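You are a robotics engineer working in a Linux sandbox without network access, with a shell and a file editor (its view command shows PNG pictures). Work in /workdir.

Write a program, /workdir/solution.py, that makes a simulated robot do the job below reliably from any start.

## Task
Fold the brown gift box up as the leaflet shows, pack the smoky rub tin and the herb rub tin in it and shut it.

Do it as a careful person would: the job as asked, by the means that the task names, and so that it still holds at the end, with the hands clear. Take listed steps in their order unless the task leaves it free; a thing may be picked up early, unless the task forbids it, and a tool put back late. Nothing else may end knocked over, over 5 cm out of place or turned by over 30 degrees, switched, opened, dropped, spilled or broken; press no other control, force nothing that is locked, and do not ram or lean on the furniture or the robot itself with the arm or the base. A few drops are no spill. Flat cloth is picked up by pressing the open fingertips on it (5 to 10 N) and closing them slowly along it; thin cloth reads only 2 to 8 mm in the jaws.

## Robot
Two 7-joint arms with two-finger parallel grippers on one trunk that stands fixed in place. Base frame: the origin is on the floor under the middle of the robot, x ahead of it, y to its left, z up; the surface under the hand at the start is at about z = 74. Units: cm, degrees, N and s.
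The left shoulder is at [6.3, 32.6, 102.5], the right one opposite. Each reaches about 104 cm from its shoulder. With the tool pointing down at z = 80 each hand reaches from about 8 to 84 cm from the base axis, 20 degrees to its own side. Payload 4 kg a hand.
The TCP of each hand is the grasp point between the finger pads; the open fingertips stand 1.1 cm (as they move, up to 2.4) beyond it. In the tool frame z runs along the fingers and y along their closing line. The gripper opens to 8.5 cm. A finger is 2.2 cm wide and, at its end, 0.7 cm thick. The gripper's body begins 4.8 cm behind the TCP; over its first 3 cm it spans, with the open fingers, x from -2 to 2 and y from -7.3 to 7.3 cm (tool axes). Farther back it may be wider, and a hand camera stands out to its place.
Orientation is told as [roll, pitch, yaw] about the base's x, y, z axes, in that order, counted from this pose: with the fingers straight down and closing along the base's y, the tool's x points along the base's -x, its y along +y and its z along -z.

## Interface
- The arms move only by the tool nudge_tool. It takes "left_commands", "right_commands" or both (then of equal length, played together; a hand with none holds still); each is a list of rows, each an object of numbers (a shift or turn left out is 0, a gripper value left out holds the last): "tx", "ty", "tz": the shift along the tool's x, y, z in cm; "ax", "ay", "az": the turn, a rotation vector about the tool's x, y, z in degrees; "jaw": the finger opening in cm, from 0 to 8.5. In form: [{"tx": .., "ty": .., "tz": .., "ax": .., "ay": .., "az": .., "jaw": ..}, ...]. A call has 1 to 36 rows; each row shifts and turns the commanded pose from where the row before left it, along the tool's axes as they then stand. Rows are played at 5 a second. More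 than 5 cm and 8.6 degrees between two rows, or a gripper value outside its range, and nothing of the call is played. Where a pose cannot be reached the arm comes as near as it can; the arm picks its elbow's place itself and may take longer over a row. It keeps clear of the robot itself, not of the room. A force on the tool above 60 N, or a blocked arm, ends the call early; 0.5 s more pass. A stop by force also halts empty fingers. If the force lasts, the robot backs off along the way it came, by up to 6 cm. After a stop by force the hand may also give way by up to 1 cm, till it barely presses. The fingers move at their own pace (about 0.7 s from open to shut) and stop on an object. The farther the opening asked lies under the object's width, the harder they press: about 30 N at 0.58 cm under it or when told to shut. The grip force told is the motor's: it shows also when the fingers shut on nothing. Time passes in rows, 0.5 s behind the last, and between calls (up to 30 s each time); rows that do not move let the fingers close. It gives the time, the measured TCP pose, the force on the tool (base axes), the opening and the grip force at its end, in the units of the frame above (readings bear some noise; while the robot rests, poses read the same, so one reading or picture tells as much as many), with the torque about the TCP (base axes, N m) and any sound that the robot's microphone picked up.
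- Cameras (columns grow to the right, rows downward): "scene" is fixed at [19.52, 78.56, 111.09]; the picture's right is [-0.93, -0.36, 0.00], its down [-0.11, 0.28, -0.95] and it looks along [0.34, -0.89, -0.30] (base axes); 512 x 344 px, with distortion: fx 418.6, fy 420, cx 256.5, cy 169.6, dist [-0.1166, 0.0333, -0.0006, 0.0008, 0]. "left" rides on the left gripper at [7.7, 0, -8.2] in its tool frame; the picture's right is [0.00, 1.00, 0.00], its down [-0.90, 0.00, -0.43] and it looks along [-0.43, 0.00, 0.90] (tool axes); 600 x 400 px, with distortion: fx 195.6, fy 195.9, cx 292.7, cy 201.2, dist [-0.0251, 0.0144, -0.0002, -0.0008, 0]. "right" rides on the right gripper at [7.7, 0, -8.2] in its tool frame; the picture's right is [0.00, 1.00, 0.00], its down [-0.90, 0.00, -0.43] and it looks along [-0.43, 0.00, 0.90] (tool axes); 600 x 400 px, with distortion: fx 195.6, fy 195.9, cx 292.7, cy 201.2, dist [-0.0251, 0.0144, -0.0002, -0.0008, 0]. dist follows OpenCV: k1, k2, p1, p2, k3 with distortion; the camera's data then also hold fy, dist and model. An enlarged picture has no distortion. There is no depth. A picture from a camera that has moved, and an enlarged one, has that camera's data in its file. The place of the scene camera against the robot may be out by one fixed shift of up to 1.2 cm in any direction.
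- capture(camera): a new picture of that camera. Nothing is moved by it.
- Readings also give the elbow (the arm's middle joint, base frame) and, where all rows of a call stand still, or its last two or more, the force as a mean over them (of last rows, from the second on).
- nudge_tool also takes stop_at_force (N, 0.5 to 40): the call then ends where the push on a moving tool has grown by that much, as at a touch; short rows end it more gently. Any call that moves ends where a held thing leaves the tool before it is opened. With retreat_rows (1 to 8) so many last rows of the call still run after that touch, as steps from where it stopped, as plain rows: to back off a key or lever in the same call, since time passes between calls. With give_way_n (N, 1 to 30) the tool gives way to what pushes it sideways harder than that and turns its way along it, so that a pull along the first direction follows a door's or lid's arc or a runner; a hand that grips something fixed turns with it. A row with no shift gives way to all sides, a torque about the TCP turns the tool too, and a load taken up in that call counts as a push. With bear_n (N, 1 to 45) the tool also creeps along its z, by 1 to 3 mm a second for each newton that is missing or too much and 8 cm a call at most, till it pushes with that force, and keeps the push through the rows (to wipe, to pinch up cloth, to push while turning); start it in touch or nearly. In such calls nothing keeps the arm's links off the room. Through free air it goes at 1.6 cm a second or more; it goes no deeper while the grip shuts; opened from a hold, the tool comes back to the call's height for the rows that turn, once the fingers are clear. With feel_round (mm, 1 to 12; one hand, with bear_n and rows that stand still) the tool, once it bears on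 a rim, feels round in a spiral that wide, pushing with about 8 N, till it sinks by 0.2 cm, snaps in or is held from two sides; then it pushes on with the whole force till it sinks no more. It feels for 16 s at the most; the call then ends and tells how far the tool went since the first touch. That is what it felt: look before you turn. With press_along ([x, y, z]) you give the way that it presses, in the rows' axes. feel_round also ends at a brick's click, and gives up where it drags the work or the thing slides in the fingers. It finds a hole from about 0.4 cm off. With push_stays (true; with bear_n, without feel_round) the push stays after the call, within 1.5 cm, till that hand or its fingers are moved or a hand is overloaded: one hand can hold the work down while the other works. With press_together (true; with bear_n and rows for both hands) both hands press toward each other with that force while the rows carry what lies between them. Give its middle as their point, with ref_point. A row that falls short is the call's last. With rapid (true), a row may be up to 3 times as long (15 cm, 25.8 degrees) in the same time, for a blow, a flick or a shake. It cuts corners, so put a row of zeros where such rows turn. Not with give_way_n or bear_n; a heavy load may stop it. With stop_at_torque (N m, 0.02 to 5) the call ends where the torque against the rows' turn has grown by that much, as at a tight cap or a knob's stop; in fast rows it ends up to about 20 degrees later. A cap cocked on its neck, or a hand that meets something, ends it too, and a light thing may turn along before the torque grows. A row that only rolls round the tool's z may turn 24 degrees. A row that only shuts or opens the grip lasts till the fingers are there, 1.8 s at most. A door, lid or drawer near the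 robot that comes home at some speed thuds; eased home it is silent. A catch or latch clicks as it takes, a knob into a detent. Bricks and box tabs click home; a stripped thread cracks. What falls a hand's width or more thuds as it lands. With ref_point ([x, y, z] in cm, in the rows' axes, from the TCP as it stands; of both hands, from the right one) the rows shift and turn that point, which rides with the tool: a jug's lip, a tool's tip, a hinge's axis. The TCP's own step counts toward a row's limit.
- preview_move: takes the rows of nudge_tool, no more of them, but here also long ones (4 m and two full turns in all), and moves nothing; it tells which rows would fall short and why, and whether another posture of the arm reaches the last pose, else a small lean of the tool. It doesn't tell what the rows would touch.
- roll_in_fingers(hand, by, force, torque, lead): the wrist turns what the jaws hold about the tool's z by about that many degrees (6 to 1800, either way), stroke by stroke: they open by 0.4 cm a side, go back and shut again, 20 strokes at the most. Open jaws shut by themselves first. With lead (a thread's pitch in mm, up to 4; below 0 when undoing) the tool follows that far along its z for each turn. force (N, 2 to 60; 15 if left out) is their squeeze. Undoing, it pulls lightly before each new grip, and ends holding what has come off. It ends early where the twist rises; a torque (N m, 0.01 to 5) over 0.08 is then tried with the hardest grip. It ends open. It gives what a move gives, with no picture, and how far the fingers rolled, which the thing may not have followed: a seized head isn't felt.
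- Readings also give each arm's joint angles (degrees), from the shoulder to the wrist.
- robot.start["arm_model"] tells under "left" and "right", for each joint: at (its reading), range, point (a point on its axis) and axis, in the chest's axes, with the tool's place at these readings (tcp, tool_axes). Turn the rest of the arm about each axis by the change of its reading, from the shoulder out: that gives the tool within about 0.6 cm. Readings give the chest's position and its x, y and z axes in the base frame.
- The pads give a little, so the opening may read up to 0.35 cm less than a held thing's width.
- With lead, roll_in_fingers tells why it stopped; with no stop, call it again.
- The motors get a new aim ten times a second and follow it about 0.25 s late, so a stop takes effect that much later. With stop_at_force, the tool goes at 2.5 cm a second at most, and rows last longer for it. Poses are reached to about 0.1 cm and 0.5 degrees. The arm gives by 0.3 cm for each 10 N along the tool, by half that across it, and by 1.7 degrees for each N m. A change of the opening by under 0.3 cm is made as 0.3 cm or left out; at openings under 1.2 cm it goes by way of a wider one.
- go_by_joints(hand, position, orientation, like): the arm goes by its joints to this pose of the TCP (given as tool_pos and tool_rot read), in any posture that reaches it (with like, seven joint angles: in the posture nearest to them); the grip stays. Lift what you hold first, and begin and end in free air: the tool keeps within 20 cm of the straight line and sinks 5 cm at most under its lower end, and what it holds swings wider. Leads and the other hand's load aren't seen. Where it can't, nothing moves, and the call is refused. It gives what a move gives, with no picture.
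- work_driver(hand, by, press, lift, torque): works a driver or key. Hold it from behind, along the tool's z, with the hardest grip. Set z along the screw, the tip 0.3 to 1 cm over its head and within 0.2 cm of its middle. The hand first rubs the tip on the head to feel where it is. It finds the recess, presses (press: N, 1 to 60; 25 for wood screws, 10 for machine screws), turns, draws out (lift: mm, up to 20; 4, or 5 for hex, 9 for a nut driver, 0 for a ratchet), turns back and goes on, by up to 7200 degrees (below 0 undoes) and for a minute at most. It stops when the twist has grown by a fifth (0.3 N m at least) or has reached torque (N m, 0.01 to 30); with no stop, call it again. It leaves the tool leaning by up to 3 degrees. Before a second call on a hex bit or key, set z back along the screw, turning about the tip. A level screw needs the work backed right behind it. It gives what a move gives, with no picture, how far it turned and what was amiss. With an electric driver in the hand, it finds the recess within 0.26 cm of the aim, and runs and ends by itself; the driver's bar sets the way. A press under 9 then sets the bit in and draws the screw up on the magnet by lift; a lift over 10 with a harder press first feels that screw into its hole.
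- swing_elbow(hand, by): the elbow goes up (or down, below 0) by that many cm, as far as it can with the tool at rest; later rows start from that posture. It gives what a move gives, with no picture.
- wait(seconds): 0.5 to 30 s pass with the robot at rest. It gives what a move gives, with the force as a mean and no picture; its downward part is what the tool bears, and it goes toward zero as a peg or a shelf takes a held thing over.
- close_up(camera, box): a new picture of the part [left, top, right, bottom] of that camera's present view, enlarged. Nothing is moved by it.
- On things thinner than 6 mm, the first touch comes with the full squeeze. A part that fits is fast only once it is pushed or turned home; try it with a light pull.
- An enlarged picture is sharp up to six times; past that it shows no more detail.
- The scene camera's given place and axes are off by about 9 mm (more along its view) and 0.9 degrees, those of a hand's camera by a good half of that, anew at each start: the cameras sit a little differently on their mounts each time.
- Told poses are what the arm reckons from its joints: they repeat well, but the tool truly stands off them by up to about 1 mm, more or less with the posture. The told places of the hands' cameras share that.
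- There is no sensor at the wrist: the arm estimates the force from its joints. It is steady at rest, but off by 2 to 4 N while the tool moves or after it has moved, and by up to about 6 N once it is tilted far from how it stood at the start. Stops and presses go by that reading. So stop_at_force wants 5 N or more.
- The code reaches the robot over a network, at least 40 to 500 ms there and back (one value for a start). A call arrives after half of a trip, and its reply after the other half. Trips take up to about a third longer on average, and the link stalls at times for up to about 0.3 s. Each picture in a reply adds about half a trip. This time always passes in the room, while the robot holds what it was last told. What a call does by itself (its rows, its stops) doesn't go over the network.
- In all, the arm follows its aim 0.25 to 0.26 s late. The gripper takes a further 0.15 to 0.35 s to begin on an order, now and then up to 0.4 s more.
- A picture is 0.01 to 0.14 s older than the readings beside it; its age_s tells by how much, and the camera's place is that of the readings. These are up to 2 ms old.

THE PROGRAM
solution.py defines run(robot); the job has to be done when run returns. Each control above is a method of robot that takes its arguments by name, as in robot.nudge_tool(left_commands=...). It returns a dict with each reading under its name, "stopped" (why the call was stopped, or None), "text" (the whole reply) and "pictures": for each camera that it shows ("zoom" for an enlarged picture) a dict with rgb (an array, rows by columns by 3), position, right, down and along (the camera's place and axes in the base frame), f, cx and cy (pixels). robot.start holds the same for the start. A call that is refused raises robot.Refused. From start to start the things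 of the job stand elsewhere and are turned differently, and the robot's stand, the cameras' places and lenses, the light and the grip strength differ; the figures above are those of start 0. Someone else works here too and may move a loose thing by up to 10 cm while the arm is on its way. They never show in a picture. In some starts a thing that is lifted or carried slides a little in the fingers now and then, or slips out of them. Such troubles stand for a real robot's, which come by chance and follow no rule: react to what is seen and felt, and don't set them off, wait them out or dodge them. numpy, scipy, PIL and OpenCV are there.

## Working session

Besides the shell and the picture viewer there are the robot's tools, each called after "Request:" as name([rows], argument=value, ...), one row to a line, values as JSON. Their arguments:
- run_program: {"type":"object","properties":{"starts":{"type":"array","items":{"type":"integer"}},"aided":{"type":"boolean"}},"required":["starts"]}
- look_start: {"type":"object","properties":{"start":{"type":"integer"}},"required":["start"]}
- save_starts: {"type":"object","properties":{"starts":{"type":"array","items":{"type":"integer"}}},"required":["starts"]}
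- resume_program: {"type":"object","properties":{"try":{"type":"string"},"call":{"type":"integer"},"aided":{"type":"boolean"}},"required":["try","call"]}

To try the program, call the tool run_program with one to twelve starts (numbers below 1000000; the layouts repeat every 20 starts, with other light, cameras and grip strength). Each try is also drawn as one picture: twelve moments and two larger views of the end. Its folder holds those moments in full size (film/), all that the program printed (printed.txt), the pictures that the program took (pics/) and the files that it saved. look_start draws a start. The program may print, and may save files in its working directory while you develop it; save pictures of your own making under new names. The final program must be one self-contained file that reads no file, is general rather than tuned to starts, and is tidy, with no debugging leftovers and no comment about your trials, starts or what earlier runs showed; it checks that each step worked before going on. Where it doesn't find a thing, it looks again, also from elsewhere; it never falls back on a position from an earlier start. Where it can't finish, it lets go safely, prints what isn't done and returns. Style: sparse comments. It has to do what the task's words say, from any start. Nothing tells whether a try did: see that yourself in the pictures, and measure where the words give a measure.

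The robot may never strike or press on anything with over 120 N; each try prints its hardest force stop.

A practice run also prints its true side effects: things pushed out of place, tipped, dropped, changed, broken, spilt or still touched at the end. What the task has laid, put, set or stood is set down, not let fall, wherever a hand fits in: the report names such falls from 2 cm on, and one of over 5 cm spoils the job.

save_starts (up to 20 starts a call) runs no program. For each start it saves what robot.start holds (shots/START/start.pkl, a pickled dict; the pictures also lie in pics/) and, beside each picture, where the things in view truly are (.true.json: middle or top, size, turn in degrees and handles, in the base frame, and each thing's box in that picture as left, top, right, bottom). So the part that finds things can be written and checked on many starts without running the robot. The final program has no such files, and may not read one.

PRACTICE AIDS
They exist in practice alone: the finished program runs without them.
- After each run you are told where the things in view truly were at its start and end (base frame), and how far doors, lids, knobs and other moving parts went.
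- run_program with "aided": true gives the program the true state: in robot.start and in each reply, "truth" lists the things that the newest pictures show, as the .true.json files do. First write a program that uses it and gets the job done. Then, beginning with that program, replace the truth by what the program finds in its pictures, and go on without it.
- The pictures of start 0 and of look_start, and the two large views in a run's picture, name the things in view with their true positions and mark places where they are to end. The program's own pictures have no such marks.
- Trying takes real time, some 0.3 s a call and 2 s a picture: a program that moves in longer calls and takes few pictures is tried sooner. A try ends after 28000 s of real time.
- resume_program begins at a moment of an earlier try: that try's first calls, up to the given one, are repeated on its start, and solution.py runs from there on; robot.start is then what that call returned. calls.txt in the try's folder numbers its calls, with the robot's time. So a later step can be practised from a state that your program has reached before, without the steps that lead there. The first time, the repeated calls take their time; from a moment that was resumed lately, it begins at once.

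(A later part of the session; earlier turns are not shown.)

View /workdir/tmp/a.png

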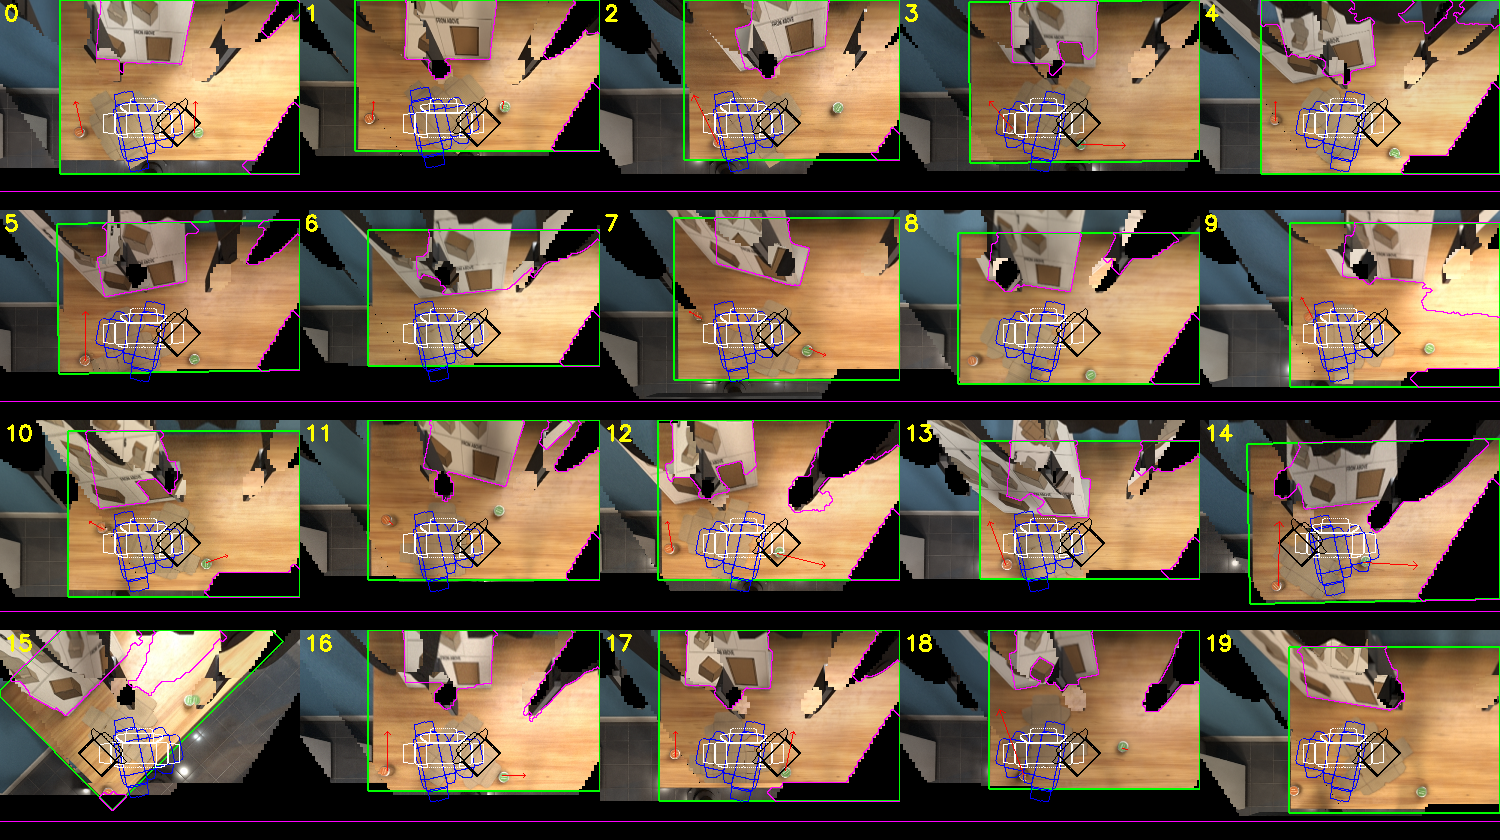

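```bash
cd /workdir; ls; wc -l src/*.py dev/*.py
```

```text
dev
pics
runs
shots
solution.py
src
start0
tmp
   288 src/a_core.py
    83 src/b_card.py
   214 src/c_eyes.py
   127 src/d_moves.py
    78 src/e_sides.py
   122 src/f_lid.py
   139 src/g_plan.py
    91 dev/aid.py
    26 dev/e1.py
    32 dev/e2.py
    51 dev/e3.py
    19 dev/e4.py
    15 dev/e5.py
    25 dev/ik.py
   113 dev/lib.py
    10 dev/loc.py
    15 dev/sheet.py
   229 dev/sim.py
   221 dev/sim_old.py
    41 dev/st1.py
    62 dev/st2.py
    49 dev/st3.py
    71 dev/st4.py
    21 dev/vis.py
    25 dev/x1.py
    31 dev/x2.py
    16 dev/x3.py
    15 dev/x4.py
    13 dev/x5.py
    13 dev/x6.py
  2255 total
```

```bash
cd /workdir; cat src/a_core.py src/b_card.py
```

```text
"""Folds the gift box as its leaflet shows, packs the two rub tins and shuts it."""
import math
import re
from typing import NamedTuple

import cv2
import numpy as np
from scipy import ndimage, optimize, spatial
from scipy.spatial.transform import Rotation

HANDS = ('left', 'right')
SIDE = {'left': -1, 'right': 1}
OTHER = {'left': 'right', 'right': 'left'}
X, Y, Z = np.eye(3)
DOWN = np.diag([-1.0, 1.0, -1.0])
TABLE = 74.0
CARD = 0.3
PAD = 0.75
OPEN = 8.5
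JAW_STEP = 0.31
FAST, EASY, SLOW, CREEP = 4.0, 1.5, 0.7, 0.35  # cm a row


class Failed(Exception):
    pass


def sin(degrees):
    return math.sin(math.radians(degrees))


def cos(degrees):
    return math.cos(math.radians(degrees))


def unit(v):
    return np.asarray(v, float) / np.linalg.norm(v)


def turn(axis, degrees):
    return cv2.Rodrigues(unit(axis) * math.radians(degrees))[0]


def rotvec(R):
    return Rotation.from_matrix(R).as_rotvec()


def wrap(degrees):
    return (degrees + 180) % 360 - 180


def finger_length(jaw):
    return float(np.interp(jaw, [0, 2, 4, 6, 7.5, 8.5], [2.36, 2.36, 2.21, 1.86, 1.46, 1.08]))


class Pose(NamedTuple):
    """A hand's pose, by the point midway between its fingertips, and the pace of the way there."""
    tip: np.ndarray
    R: np.ndarray
    jaw: float
    step: float = FAST

    @property
    def tcp(self):
        return self.tip - self.R[:, 2] * finger_length(self.jaw)

    def but(self, shift=0, **changes):
        return self._replace(tip=self.tip + shift, **changes)

    def backed(self, by, **changes):
        return self.but(-self.R[:, 2] * by, **changes)


class Frame(NamedTuple):
    """The box's frame: x to its right, y to its lid, z up from the table. side = -1 mirrors x."""
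    x: float
    y: float
    yaw: float
    z: float = TABLE
    side: int = 1

    def of(self, hand):
        return self._replace(side=SIDE[hand])

    def vector(self, v):
        return turn(Z, self.yaw) @ (np.asarray(v, float) * (self.side, 1, 1))

    def point(self, p):
        return self.vector(p) + (self.x, self.y, self.z)

    def local(self, p):
        return turn(Z, -self.yaw) @ (np.asarray(p, float) - (self.x, self.y, self.z)) * (self.side, 1, 1)

    def pose(self, tip, up, camera, jaw, step=FAST):
        """up runs from the fingertips to the wrist; camera is the side that the camera stands on."""
        z = -unit(self.vector(up))
        y = unit(np.cross(z, self.vector(camera)))
        return Pose(self.point(tip), np.column_stack([np.cross(y, z), y, z]), jaw, step)


def blend(a, b, t):
    return Pose(a.tip + (b.tip - a.tip) * t, a.R @ cv2.Rodrigues(rotvec(a.R.T @ b.R) * t)[0], a.jaw + (b.jaw - a.jaw) * t, b.step)


def between(a, b):
    """Rows from a to b at b's pace."""
    length = max(np.linalg.norm(b.tip - a.tip), np.linalg.norm(b.tcp - a.tcp), abs(b.jaw - a.jaw) / 2)
    swing = np.degrees(np.linalg.norm(rotvec(a.R.T @ b.R)))
    n = max(1, math.ceil(length / b.step - 0.01), math.ceil(swing / np.clip(7 * b.step, 3, 8.4) - 0.01))
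    return [blend(a, b, t) for t in np.arange(1, n + 1) / n]


def rows_along(start, waypoints):
    rows = []
    for pose in waypoints:
        rows += between(rows[-1] if rows else start, pose)
    return rows


def hand_spheres(pose):
    """Centres and radii of spheres that cover a hand."""
    parts = [(0, 0, -10, 4), (0, 0, -15, 4.4), (0, 0, -22, 4.6), (0, 0, -30, 4.6), (7.9, 0, -11.9, 2.3), (-5.2, 0, -12.4, 2.4)]
    for s in (-1, 1):
        half = pose.jaw / 2
        parts += [(0, s * (half + 0.4), -1, 1.2), (0, s * (half + 1.5), -4.6, 1.6), (0, s * (4.8 + half / 4), -8.8, 1.6), (6, 3 * s, -18.4, 2.3)]
    parts = np.array(parts)
    return pose.tip + parts[:, :3] @ pose.R.T, parts[:, 3]


def clearance(a, b):
    (p, r), (q, s) = hand_spheres(a), hand_spheres(b)
    return float((np.linalg.norm(p[:, None] - q, axis=2) - r[:, None] - s).min())


class Linkage:
    """One arm's joints, to tell which poses it reaches and in what posture."""
    EASY_POSTURE = np.array([-8, 30, -42, 82, 20, 76, 145.0])

    def __init__(self, model, chest):
        self.at, self.limits = np.array(model['at']), np.array(model['range'])
        self.points, self.axes = np.array(model['point']) + chest, np.array([unit(a) for a in model['axis']])
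        self.tcp, self.R = np.array(model['tcp']) + chest, np.array(model['tool_axes']).T
        self.handedness = np.sign(self.axes[6] @ self.R[:, 2])

    def forward(self, q):
        R, t, points, axes = np.eye(3), np.zeros(3), [], []
        for p, a, angle in zip(self.points, self.axes, q - self.at):
            points.append(R @ p + t)
            axes.append(R @ a)
            M = turn(a, angle)
            t, R = t + R @ (p - M @ p), R @ M
        return R @ self.tcp + t, R @ self.R, np.array(points), np.array(axes)

    def solve(self, pose, q=None):
        """Joint angles for a pose, reached from q or afresh, and the degrees that are left to the nearest limit."""
        fresh = q is None
        q = (self.EASY_POSTURE if fresh else q).copy()
        for _ in range(60):
            tcp, R, points, axes = self.forward(q)
            error = np.r_[(pose.tcp - tcp) / 30, rotvec(pose.R @ R.T)]
            if np.linalg.norm(error) < 0.003:
                break
            J = np.r_[np.cross(axes, tcp - points).T / 30, axes.T]
            change = np.degrees(J.T @ np.linalg.solve(J @ J.T + 0.002 * np.eye(6), error))
            q += change * min(1, 20 / np.abs(change[:6]).max())
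        else:
            return q, -100.0
        if fresh:
            q[6] = wrap(q[6])
        room = np.minimum(q - self.limits[:, 0], self.limits[:, 1] - q)
        room[3] = min(room[3], q[3] - 20)
        return q, float(room.min())

    def room(self, poses):
        q, least = None, math.inf
        for pose in poses:
            q, room = self.solve(pose, q)
            least = min(least, room)
        return least


class Arms:
    def __init__(self, robot):
        self.robot = robot
        self.reading = robot.start
        self.linkage = {hand: Linkage(robot.start['arm_model'][hand], robot.start['chest position']) for hand in HANDS}
        self.aim = {hand: self.measured(hand) for hand in HANDS}
        self.wanted = dict(self.aim)
        self.jaw = dict.fromkeys(HANDS, math.inf)
        self.heard = ''

    def measured(self, hand, jaw=None):
        R = Rotation.from_euler('xyz', self.reading[hand + '_tool_rot'], degrees=True).as_matrix() @ DOWN
        jaw = float(np.clip(self.width(hand), 0, OPEN)) if jaw is None else jaw
        return Pose(np.array(self.reading[hand + '_tool_pos']) + R[:, 2] * finger_length(jaw), R, jaw)

    def width(self, hand):
        return self.reading[hand + '_grip_width']

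    def force(self, hand):
        return np.array(self.reading[hand + '_ft_force'])

    def spheres(self):
        """Centres and radii of spheres that cover both arms."""
        parts = [hand_spheres(self.measured(hand)) for hand in HANDS]
        for hand in HANDS:
            joints = self.linkage[hand].forward(np.array(self.reading[hand + '_joint angles']))[2]
            parts += [(np.linspace(joints[i], joints[i + 2], 8), np.full(8, 5.5)) for i in (1, 3)]
        return [np.concatenate(column) for column in zip(*parts)]

    def note(self, reply):
        self.reading = reply
        self.heard += str(reply.get('heard', ''))

    def commands(self, hand, rows):
        last, commands = self.aim[hand], []
        jaws = [0.0 if pose.jaw < JAW_STEP else round(min(float(pose.jaw), OPEN), 3) for pose in rows]
        for pose, jaw in zip(rows, jaws):
            values = [*last.R.T @ (pose.tcp - last.tcp), *np.degrees(rotvec(last.R.T @ pose.R))]
            commands.append({key: round(float(v), 4) for key, v in zip(('tx', 'ty', 'tz', 'ax', 'ay', 'az'), values)})
            jaw = jaws[-1] if abs(jaw - jaws[-1]) < JAW_STEP else jaw
            if abs(jaw - self.jaw[hand]) >= JAW_STEP:
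                commands[-1]['jaw'] = self.jaw[hand] = jaw
            last = pose
        return commands

    def move(self, paths, stop_at_force=None):
        """Plays the hands' waypoints together. Returns False if a touch ended the move."""
        rows = {hand: rows_along(self.aim[hand], path) for hand, path in paths.items()}
        self.wanted.update({hand: path[-1] for hand, path in paths.items()})
        options = {'stop_at_force': stop_at_force} if stop_at_force else {}
        for _ in range(40):
            for hand in HANDS:
                if not rows.get(hand) and self.aim[hand] is not self.wanted[hand]:
                    rows[hand] = between(self.aim[hand], self.wanted[hand])
            rows = {hand: r for hand, r in rows.items() if r}
            if not rows:
                return True
            n = min(36, max(map(len, rows.values())))
            batch = {hand: (r + r[-1:] * n)[:n] for hand, r in rows.items()}
            self.note(self.robot.nudge_tool(**{hand + '_commands': self.commands(hand, r) for hand, r in batch.items()}, **options))
            stop = self.reading['stopped']
            if not stop:
                for hand in batch:
                    rows[hand] = rows[hand][n:]
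                    self.aim[hand] = batch[hand][-1] if rows[hand] else self.wanted[hand]
                continue
            # A stop sets both hands' aims to where they stand.
            self.jaw.update(dict.fromkeys(batch, math.inf))
            row = int(re.search(r'row (\d+)|$', stop).group(1) or n) - 1
            for hand in HANDS:
                self.aim[hand] = self.measured(hand, batch[hand][min(row, n - 1)].jaw if hand in batch else self.aim[hand].jaw)
            if 'left the tool' not in stop:
                self.wanted.update({hand: self.aim[hand] for hand in paths})
                if stop_at_force:
                    return False
                raise Failed('the arm was stopped: ' + stop)
            rows = {hand: rows_along(self.aim[hand], r[min(row, len(r) - 1):]) for hand, r in rows.items()}
        raise Failed('the arm kept stopping')

    def go(self, hand, *waypoints, **options):
        return self.move({hand: waypoints}, **options)

    def rise(self, hand, height):
        here = self.aim[hand]
        if here.tip[2] < TABLE + height - 0.1:
            self.go(hand, here.but(Z * (TABLE + height - here.tip[2]), step=FAST))

    def travel(self, hand, pose, height=14, slack=100):
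        """Goes to a pose by way of this height over the table, in an easy posture and with the wrist unwound."""
        linkage, over = self.linkage[hand], pose.but(Z * max(0, TABLE + height - pose.tip[2]), step=FAST)
        self.rise(hand, height)
        here, easy, q = self.aim[hand], linkage.solve(over)[0], np.array(self.reading[hand + '_joint angles'])
        for row in between(here, over):
            q = linkage.solve(row, q)[0]
        if np.abs(q - easy)[:6].max() < slack:
            spin = (wrap(q[6]) - q[6]) * linkage.handedness
            way = [blend(here, over, t) for t in (1 / 3, 2 / 3, 1)]
            return self.go(hand, *[p.but(R=p.R @ turn(Z, spin * (i + 1) / 3)) for i, p in enumerate(way)], pose)
        self.rise(hand, max(height, 20))
        over = over.but(Z * max(0, TABLE + 20 - over.tip[2]), jaw=self.aim[hand].jaw)
        angles = Rotation.from_matrix(over.R @ DOWN).as_euler('xyz', degrees=True)
        self.note(self.robot.go_by_joints(hand=hand, position=over.tcp.tolist(), orientation=angles.tolist(), like=easy.tolist()))
        self.aim[hand] = self.wanted[hand] = self.measured(hand, over.jaw)
        return self.go(hand, over.but(jaw=pose.jaw), pose)

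    def rest(self, hand, height=14):
        self.travel(hand, Pose(np.array([44, -SIDE[hand] * 34, TABLE + 26]), turn(Z, -SIDE[hand] * 90) @ DOWN, self.aim[hand].jaw), height, 50)


# The blank, in its own frame.
HALF_DEPTH = 5.15
WALL, LID = 5.5, 9.95
EAR_X, SIDE_X, WING_X = 8.0, 8.32, 7.2
FRONT, BACK = -1, 1
TIN_RADIUS, TIN_HEIGHT = 2.55, 2.4


def cut_panels():
    """Each panel's parent and outline. An outline starts and ends at the ends of the panel's crease."""
    wide = lambda half: half + [(-x, y) for x, y in half[::-1]]
    deep = lambda half: half + [(x, -y) for x, y in half[::-1]]
    panels = {'floor': (None, wide([(SIDE_X, -HALF_DEPTH), (SIDE_X, HALF_DEPTH)])),
              'front wall': ('floor', wide([(8, -5.15), (8, -10.65), (1, -10.65), (0.7, -9.95), (0.01, -9.65)])),
              'back wall': ('floor', wide([(8, 5.15), (8, 10.65)])),
              'lid': ('back wall', wide([(7.2, 10.65), (7.2, 20.6)])),
              'tuck': ('lid', wide([(6.65, 20.6), (6.65, 23.2), (6.3, 24.4), (5.6, 25.1), (4.5, 25.4)]))}
    ear = [(8, 5.45), (12.25, 5.45), (12.65, 5.85), (12.65, 8.9), (10.15, 10.3), (8, 10.45)]
    wing = [(7.2, 10.95), (7.9, 11.05), (8.65, 11.4), (9.4, 12), (10.2, 12.85), (11, 13.95), (11.7, 15.15), (11.7, 18.45), (7.2, 20)]
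    for hand in HANDS:
        for name, parent, outline in (('outer wall', 'floor', deep([(SIDE_X, 5.3), (13.83, 5.3)])),
                                      ('wall top', f'{hand} outer wall', deep([(13.83, 4.93), (14.52, 4.93)])),
                                      ('inner wall', f'{hand} wall top', deep([(14.52, 4.9), (19.75, 4.65), (19.75, 1), (20.05, 1)])),
                                      ('front ear', 'front wall', [(x, -y) for x, y in ear]),
                                      ('back ear', 'back wall', ear), ('wing', 'lid', wing)):
            panels[f'{hand} {name}'] = parent, [(x * SIDE[hand], y) for x, y in outline]
    return {name: (parent, np.array([(x, y, CARD / 2) for x, y in outline])) for name, (parent, outline) in panels.items()}


PANELS = cut_panels()


def within(outline, points):
    """Which points lie within a flat outline."""
    a, b = outline[:, None], np.roll(outline, -1, 0)[:, None]
    x, y = points[:, 0], points[:, 1]
    spans = (a[..., 1] > y) != (b[..., 1] > y)
    crossing = a[..., 0] + (y - a[..., 1]) * (b[..., 0] - a[..., 0]) / (b[..., 1] - a[..., 1] + 1e-9)
    return (spans & (x < crossing)).sum(0) % 2 == 1


def edge_points(outline, spacing=0.5):
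    """Points along an outline, with the way out of it."""
    points, outward = [], []
    winding = np.sign(np.cross(outline, np.roll(outline, -1, 0))[:, 2].sum())
    for a, b in zip(outline, np.roll(outline, -1, 0)):
        n = round(np.linalg.norm(b - a) / spacing)
        points += [a + (b - a) * (i + 0.5) / n for i in range(n)]
        outward += [np.cross(unit(b - a), Z) * winding] * n
    return np.array(points), np.array(outward)


EDGES = {name: edge_points(outline) for name, (_, outline) in PANELS.items()}


class Card:
    """The blank with its creases folded by these angles, in the box's frame."""

    def __init__(self, folds):
        self.places = {'floor': (np.eye(3), np.zeros(3))}
        for name, (parent, outline) in list(PANELS.items())[1:]:
            axis, (R, t) = outline[-1] - outline[0], self.places[parent]
            M = turn(axis, folds.get(name, 0) * np.sign(np.cross(axis, outline.mean(0) - outline[0])[2]))
            self.places[name] = R @ M, t + R @ (outline[0] - M @ outline[0])
        parts = [(EDGES[name][0] @ R.T + t, EDGES[name][1] @ R.T, np.tile(R[:, 2], (len(EDGES[name][0]), 1))) for name, (R, t) in self.places.items()]
        self.points, self.outward, self.normals = (np.concatenate(column) for column in zip(*parts))
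        self.names = np.concatenate([[name] * len(EDGES[name][0]) for name in self.places])

    def edges(self, eye):
        """The edges as they show from this point, their directions, and which of them are in sight."""
        toward = eye - self.points
        face = -np.sign((toward * self.normals).sum(1) * (toward * self.outward).sum(1))
        seen = np.ones(len(self.points), bool)
        for name, (R, t) in self.places.items():
            outline, others = PANELS[name][1], self.names != name
            beside, origin = (self.points + self.outward * 0.45 - t) @ R, (eye - t) @ R
            seen &= ~(others & (np.abs(beside[:, 2] - CARD / 2) < 0.15) & (np.abs(self.normals @ R[:, 2]) > 0.9) & within(outline, beside))
            own = (self.points + self.outward * 0.1 - t) @ R
            share = (own[:, 2] - CARD / 2) / (own[:, 2] - origin[2] + 1e-9)
            seen &= ~(others & (share > 0.002) & (share < 1) & within(outline, own + (origin - own) * share[:, None]))
        return self.points + self.normals * face[:, None] * CARD / 2, np.cross(self.normals, self.outward), seen
```

```bash
cd /workdir; cat src/c_eyes.py
```

```text
class View:
    """A picture without distortion. error is its camera's shift and turn on the mount, shared by that camera's pictures."""

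    def __init__(self, picture, error, spheres):
        self.K = np.array([[picture['f'], 0, picture['cx']], [0, picture.get('fy', picture['f']), picture['cy']], [0, 0, 1]])
        self.size = picture['rgb'].shape[1::-1]
        maps = cv2.initUndistortRectifyMap(self.K, np.array(picture.get('dist', np.zeros(5)), float), None, self.K, self.size, cv2.CV_32FC1)
        self.rgb = cv2.remap(picture['rgb'], *maps, cv2.INTER_CUBIC, borderMode=cv2.BORDER_REPLICATE)
        self.told_axes, self.told_place = np.array([picture[k] for k in ('right', 'down', 'along')]), np.array(picture['position'])
        self.error, self.spheres = error, spheres
        logs = np.log(cv2.GaussianBlur(self.rgb.astype(np.float32), (0, 0), 0.8) + 12)
        self.warmth, self.redness = logs[..., 0] - logs[..., 2], logs[..., 0] - logs[..., 1]
        self.lightness = logs.mean(2)
        gy, gx = np.gradient(np.dstack([self.lightness, 2 * self.warmth]), axis=(0, 1))
        self.tensor = np.dstack([(gx * gx).sum(2), (gy * gy).sum(2), (gx * gy).sum(2)])
        xx, yy, xy = self.tensor.transpose(2, 0, 1)
        self.grain = np.dstack([yy - xx, -2 * xy]) / (xx + yy + 0.05 ** 2)[..., None]

    @property
    def place(self):
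        return self.told_place + self.error[:3] @ self.told_axes

    def project(self, points):
        lens = self.K @ cv2.Rodrigues(np.radians(self.error[3:]))[0] @ self.told_axes
        q = (points - self.place.astype(points.dtype)) @ lens.T.astype(points.dtype)
        return q[..., :2] / np.maximum(q[..., 2:], 1e-3)

    def sees(self, points):
        """Which points are in the picture and not behind the robot."""
        pixels, (centres, radii) = self.project(points), self.spheres
        rays, to_centres = points - self.place, centres - self.place
        lengths = np.linalg.norm(rays, axis=1)[:, None]
        ahead = rays / lengths @ to_centres.T
        hidden = ((to_centres ** 2).sum(1) - ahead ** 2 < radii ** 2) & (ahead > 0) & (ahead < lengths) & (np.linalg.norm(to_centres, axis=1) > radii + 0.5)
        return ((pixels > 4) & (pixels < np.subtract(self.size, 5))).all(1) & ~hidden.any(1)

    def heading(self, points, directions):
        pixels = self.project(points)
        step = self.project(points + directions * 0.1) - pixels
        return pixels, step / (np.linalg.norm(step, axis=-1, keepdims=True) + 1e-9)

    def agreement(self, points, directions, blur):
        """How well edges in the picture run along these lines, from -1 to 1. Rows of lines in, rows of numbers out."""
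        pixels, heading = self.heading(points.astype(np.float32), directions.astype(np.float32))
        grain = sample(cv2.GaussianBlur(self.grain, (0, 0), blur) if blur else self.grain, pixels)
        u, v = heading[..., 0], heading[..., 1]
        return grain[..., 0] * (u * u - v * v) + grain[..., 1] * 2 * u * v

    def nearest_edges(self, points, directions, reach):
        """Where the picture's edges cross the normals of these lines: pixels, normals and weights."""
        pixels, heading = self.heading(points, directions)
        normals, steps = heading[:, ::-1] * (1, -1), np.arange(-reach, reach + 0.1, 0.25)
        tensor = sample(self.tensor, pixels[:, None] + normals[:, None] * steps[:, None])
        u, v = normals.T[..., None]
        strength = np.sqrt(np.maximum(tensor[..., 0] * u * u + tensor[..., 1] * v * v + 2 * tensor[..., 2] * u * v, 0))
        strength = ndimage.gaussian_filter1d(strength, 2, axis=1)
        best = (strength * (1 - 0.5 * (steps / reach) ** 2)).argmax(1)
        peak = strength[np.arange(len(best)), best]
        return pixels + normals * steps[best, None], normals, np.clip(peak / 0.06 - 0.3, 0, 1)


def sample(image, pixels):
    return cv2.remap(image, np.ascontiguousarray(pixels, np.float32), None, cv2.INTER_LINEAR)


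def placed(frames, points, shift=True):
    """The same points in each of these frames, given as rows of x, y and yaw."""
    c, s = np.cos(np.radians(frames[:, 2:])), np.sin(np.radians(frames[:, 2:]))
    x, y, z = points.T
    return np.stack([c * x - s * y + frames[:, :1] * shift, s * x + c * y + frames[:, 1:2] * shift, z + TABLE * shift + 0 * c], -1)


def in_sight(view, card, box):
    points, directions, seen = card.edges(box.local(view.place))
    return points, directions, seen & view.sees(placed(np.array([box[:3]]), points)[0])


def scores(views, card, box, frames, blur, most=1000, anywhere=False):
    """How well the card matches the pictures in each of these frames, which lie about the box unless it may be anywhere."""
    total, count = np.zeros(len(frames)), 0
    for view in views:
        points, directions, seen = card.edges(Z * 99) if anywhere else in_sight(view, card, box)
        chosen = np.flatnonzero(seen)[::max(1, round(seen.sum() / most))]
        if len(chosen):
            pixels = blur * view.K[0, 0] / np.linalg.norm(view.place - box.point((0, 0, 0)))
            for i in range(0, len(frames), 8000):
                part = frames[i:i + 8000].astype(np.float32)
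                total[i:i + 8000] += view.agreement(placed(part, points[chosen]), placed(part, directions[chosen], False), pixels).sum(1)
            count += len(chosen)
    return total / max(count, 60)


def around(box, reach, step, swing, turn_step):
    shifts, turns = np.arange(-reach, reach + 0.01, step), np.arange(-swing, swing + 0.01, turn_step)
    return np.stack(np.meshgrid(shifts, shifts, turns), -1).reshape(-1, 3) + box[:3]


def best_frame(views, card, box, reach=1.5, swing=6):
    for frames, blur in (((reach, 0.5, swing, 2), 0.3), ((0.4, 0.2, 2, 1), 0.12)):
        frames = around(box, *frames)
        box = Frame(*frames[scores(views, card, box, frames, blur, 200).argmax()])
    return box


def search(views, card, box, reach, swing, anywhere=False):
    """The frame in which the card matches best, from a rough search and a closer one about each of its peaks."""
    frames = around(box, reach, 1.25, swing, 5)
    rough, found = scores(views, card, box, frames, 0.65, 100, anywhere), []
    for _ in range(8):
        peak = frames[rough.argmax()]
        rough[(np.linalg.norm(frames[:, :2] - peak[:2], axis=1) < 3) & (np.abs(wrap(frames[:, 2] - peak[2])) < 12)] = -1
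        found.append(best_frame(views, card, Frame(*peak)))
    return max(found, key=lambda frame: match(views, card, frame))


def match(views, card, box):
    return float(scores(views, card, box, np.array([box[:3]]), 0.08)[0])


def scan(views, folds, box, name, low, high):
    """The angle at which a crease matches the pictures best."""
    return max(np.arange(low, high + 1, 5), key=lambda angle: match(views, Card({**folds, name: angle}), box))


def fit(views, box, folds, names=(), errors=(), reaches=(3, 2, 1.5)):
    """Fits the box's frame to the pictures' edges, and with it the named folds and the cameras' errors, in place."""
    for reach in reaches:
        card, frame, pairs = Card(folds), np.array([box[:3]]), []
        for view in views:
            points, directions, seen = in_sight(view, card, box)
            if seen.any():
                found = view.nearest_edges(placed(frame, points[seen])[0], placed(frame, directions[seen], False)[0], reach)
                pairs.append((view, seen, (points - card.points)[seen], *found))
        start = np.concatenate([box[:3], [folds[name] for name in names], *errors])
        usual = np.r_[start[:3 + len(names)], np.zeros(6 * len(errors))]
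        firmness = np.r_[1, 1, 0.5, [0.2] * len(names), [3] * 6 * len(errors)]

        def misses(values):
            folds.update(zip(names, values[3:]))
            for error, new in zip(errors, values[3 + len(names):].reshape(-1, 6)):
                error[:] = new
            points = (Card(folds) if names else card).points
            gaps = [((view.project(placed(values[None, :3], points[seen] + face)[0]) - pixels) * normals).sum(1) * weights
                    for view, seen, face, pixels, normals, weights in pairs]
            gaps = np.concatenate([*gaps, []])
            return np.r_[gaps / np.hypot(1, gaps / 1.5), (values - usual) * firmness]

        values = optimize.least_squares(misses, start, max_nfev=10).x
        misses(values)
        box = Frame(*values[:3])
    return box


def grid(low, high, step, z):
    x, y = np.mgrid[low[0]:high[0]:step, low[1]:high[1]:step]
    return np.dstack([x, y, np.full_like(x, z)])


def from_above(view, points, *images):
    """What the view shows at a grid of points, and where it shows them."""
    pixels = view.project(points)
    seen = view.sees(points[::3, ::3].reshape(-1, 3)).reshape(points[::3, ::3].shape[:2])
    return seen.repeat(3, 0).repeat(3, 1)[:points.shape[0], :points.shape[1]], *[sample(image, pixels) for image in images]


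def label_in(view, name, low, high, step, z):
    """The best likeness of a tin's lid, a coloured disc in a bare rim: its score and place."""
    points = grid(np.subtract(low, 3), np.add(high, 3), step, z)
    colour = view.redness - 0.33 if name == 'smoky' else np.minimum(-view.redness, view.warmth - view.redness)
    seen, colour = from_above(view, points, colour)
    x, y = np.mgrid[-round(3 / step):round(3 / step) + 1, -round(3 / step):round(3 / step) + 1] * step
    radius, sector = np.hypot(x, y), np.arctan2(y, x) // (math.pi / 3) % 6
    mean = lambda image, mask: cv2.filter2D(image.astype(np.float32), -1, (mask / mask.sum()).astype(np.float32), borderType=cv2.BORDER_CONSTANT)
    disc, rim = (radius > 1.2) & (radius < 2.05), (radius > 2.15) & (radius < 2.55)
    steps = np.array([mean(colour, disc & (sector == i)) - mean(colour, rim & (sector == i)) for i in range(6)])
    score = (steps.min(0) + steps.mean(0)) / 2 * (mean(seen, radius < 2.6) > 0.9) * (mean(colour, radius < 2) > 0.03)
    best = np.unravel_index(score.argmax(), score.shape)
    return float(score[best]), points[best]


def find_tin(views, name, near=(50, -8), reach=(38, 62), floor=TABLE):
    found = [(*label_in(view, name, np.subtract(near, reach), np.add(near, reach), 0.2, floor + TIN_HEIGHT), view) for view in views]
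    score, place, view = max(found, key=lambda one: one[0])
    return label_in(view, name, place[:2] - 0.6, place[:2] + 0.6, 0.08, place[2])[1] if score > 0.09 else None


class Bench:
    """A map of the table: how far each place is from its edge, and from what stands on it."""
    LOW, HIGH, STEP = (5, -80), (110, 70), 0.5

    def __init__(self, views, box):
        points = grid(self.LOW, self.HIGH, self.STEP, TABLE)
        local = (points - box.point((0, 0, 0))) @ turn(Z, box.yaw)
        blank = np.any([within(outline, local.reshape(-1, 3)) for _, outline in PANELS.values()], 0).reshape(points.shape[:2])
        blank = ndimage.binary_dilation(blank, iterations=3)
        near, free = ndimage.binary_dilation(blank, iterations=12) & ~blank, blank.copy()
        for view in views:
            seen, warmth, redness = from_above(view, points, view.warmth, view.redness)
            if (seen & near).sum() > 100:
                wood = seen & (warmth > 0.45 * np.percentile(warmth[seen & near], 70)) & (redness > 0.05)
                free |= ndimage.binary_propagation(near, mask=ndimage.binary_opening(wood, iterations=2)) & wood
        corners = cv2.boxPoints(cv2.minAreaRect(np.argwhere(ndimage.binary_opening(free & ~blank, iterations=2))[:, ::-1].astype(np.int32)))
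        top = cv2.fillConvexPoly(np.zeros(free.shape, np.uint8), np.round(corners).astype(np.int32), 1) > 0
        standing = ndimage.binary_opening(top & ~free, iterations=8)
        standing = ndimage.binary_dilation(standing, iterations=8, mask=top & ~free)
        self.points = points
        self.inside = (ndimage.distance_transform_edt(np.pad(top, 1))[1:-1, 1:-1] - ndimage.distance_transform_edt(~top)) * self.STEP
        self.clear = ndimage.distance_transform_edt(~(standing | (points[..., 0] < 14))) * self.STEP

    def at(self, field, points):
        cells = np.round((np.asarray(points)[..., :2] - self.LOW) / self.STEP).astype(int)
        return field[np.clip(cells[..., 0], 0, field.shape[0] - 1), np.clip(cells[..., 1], 0, field.shape[1] - 1)]
```

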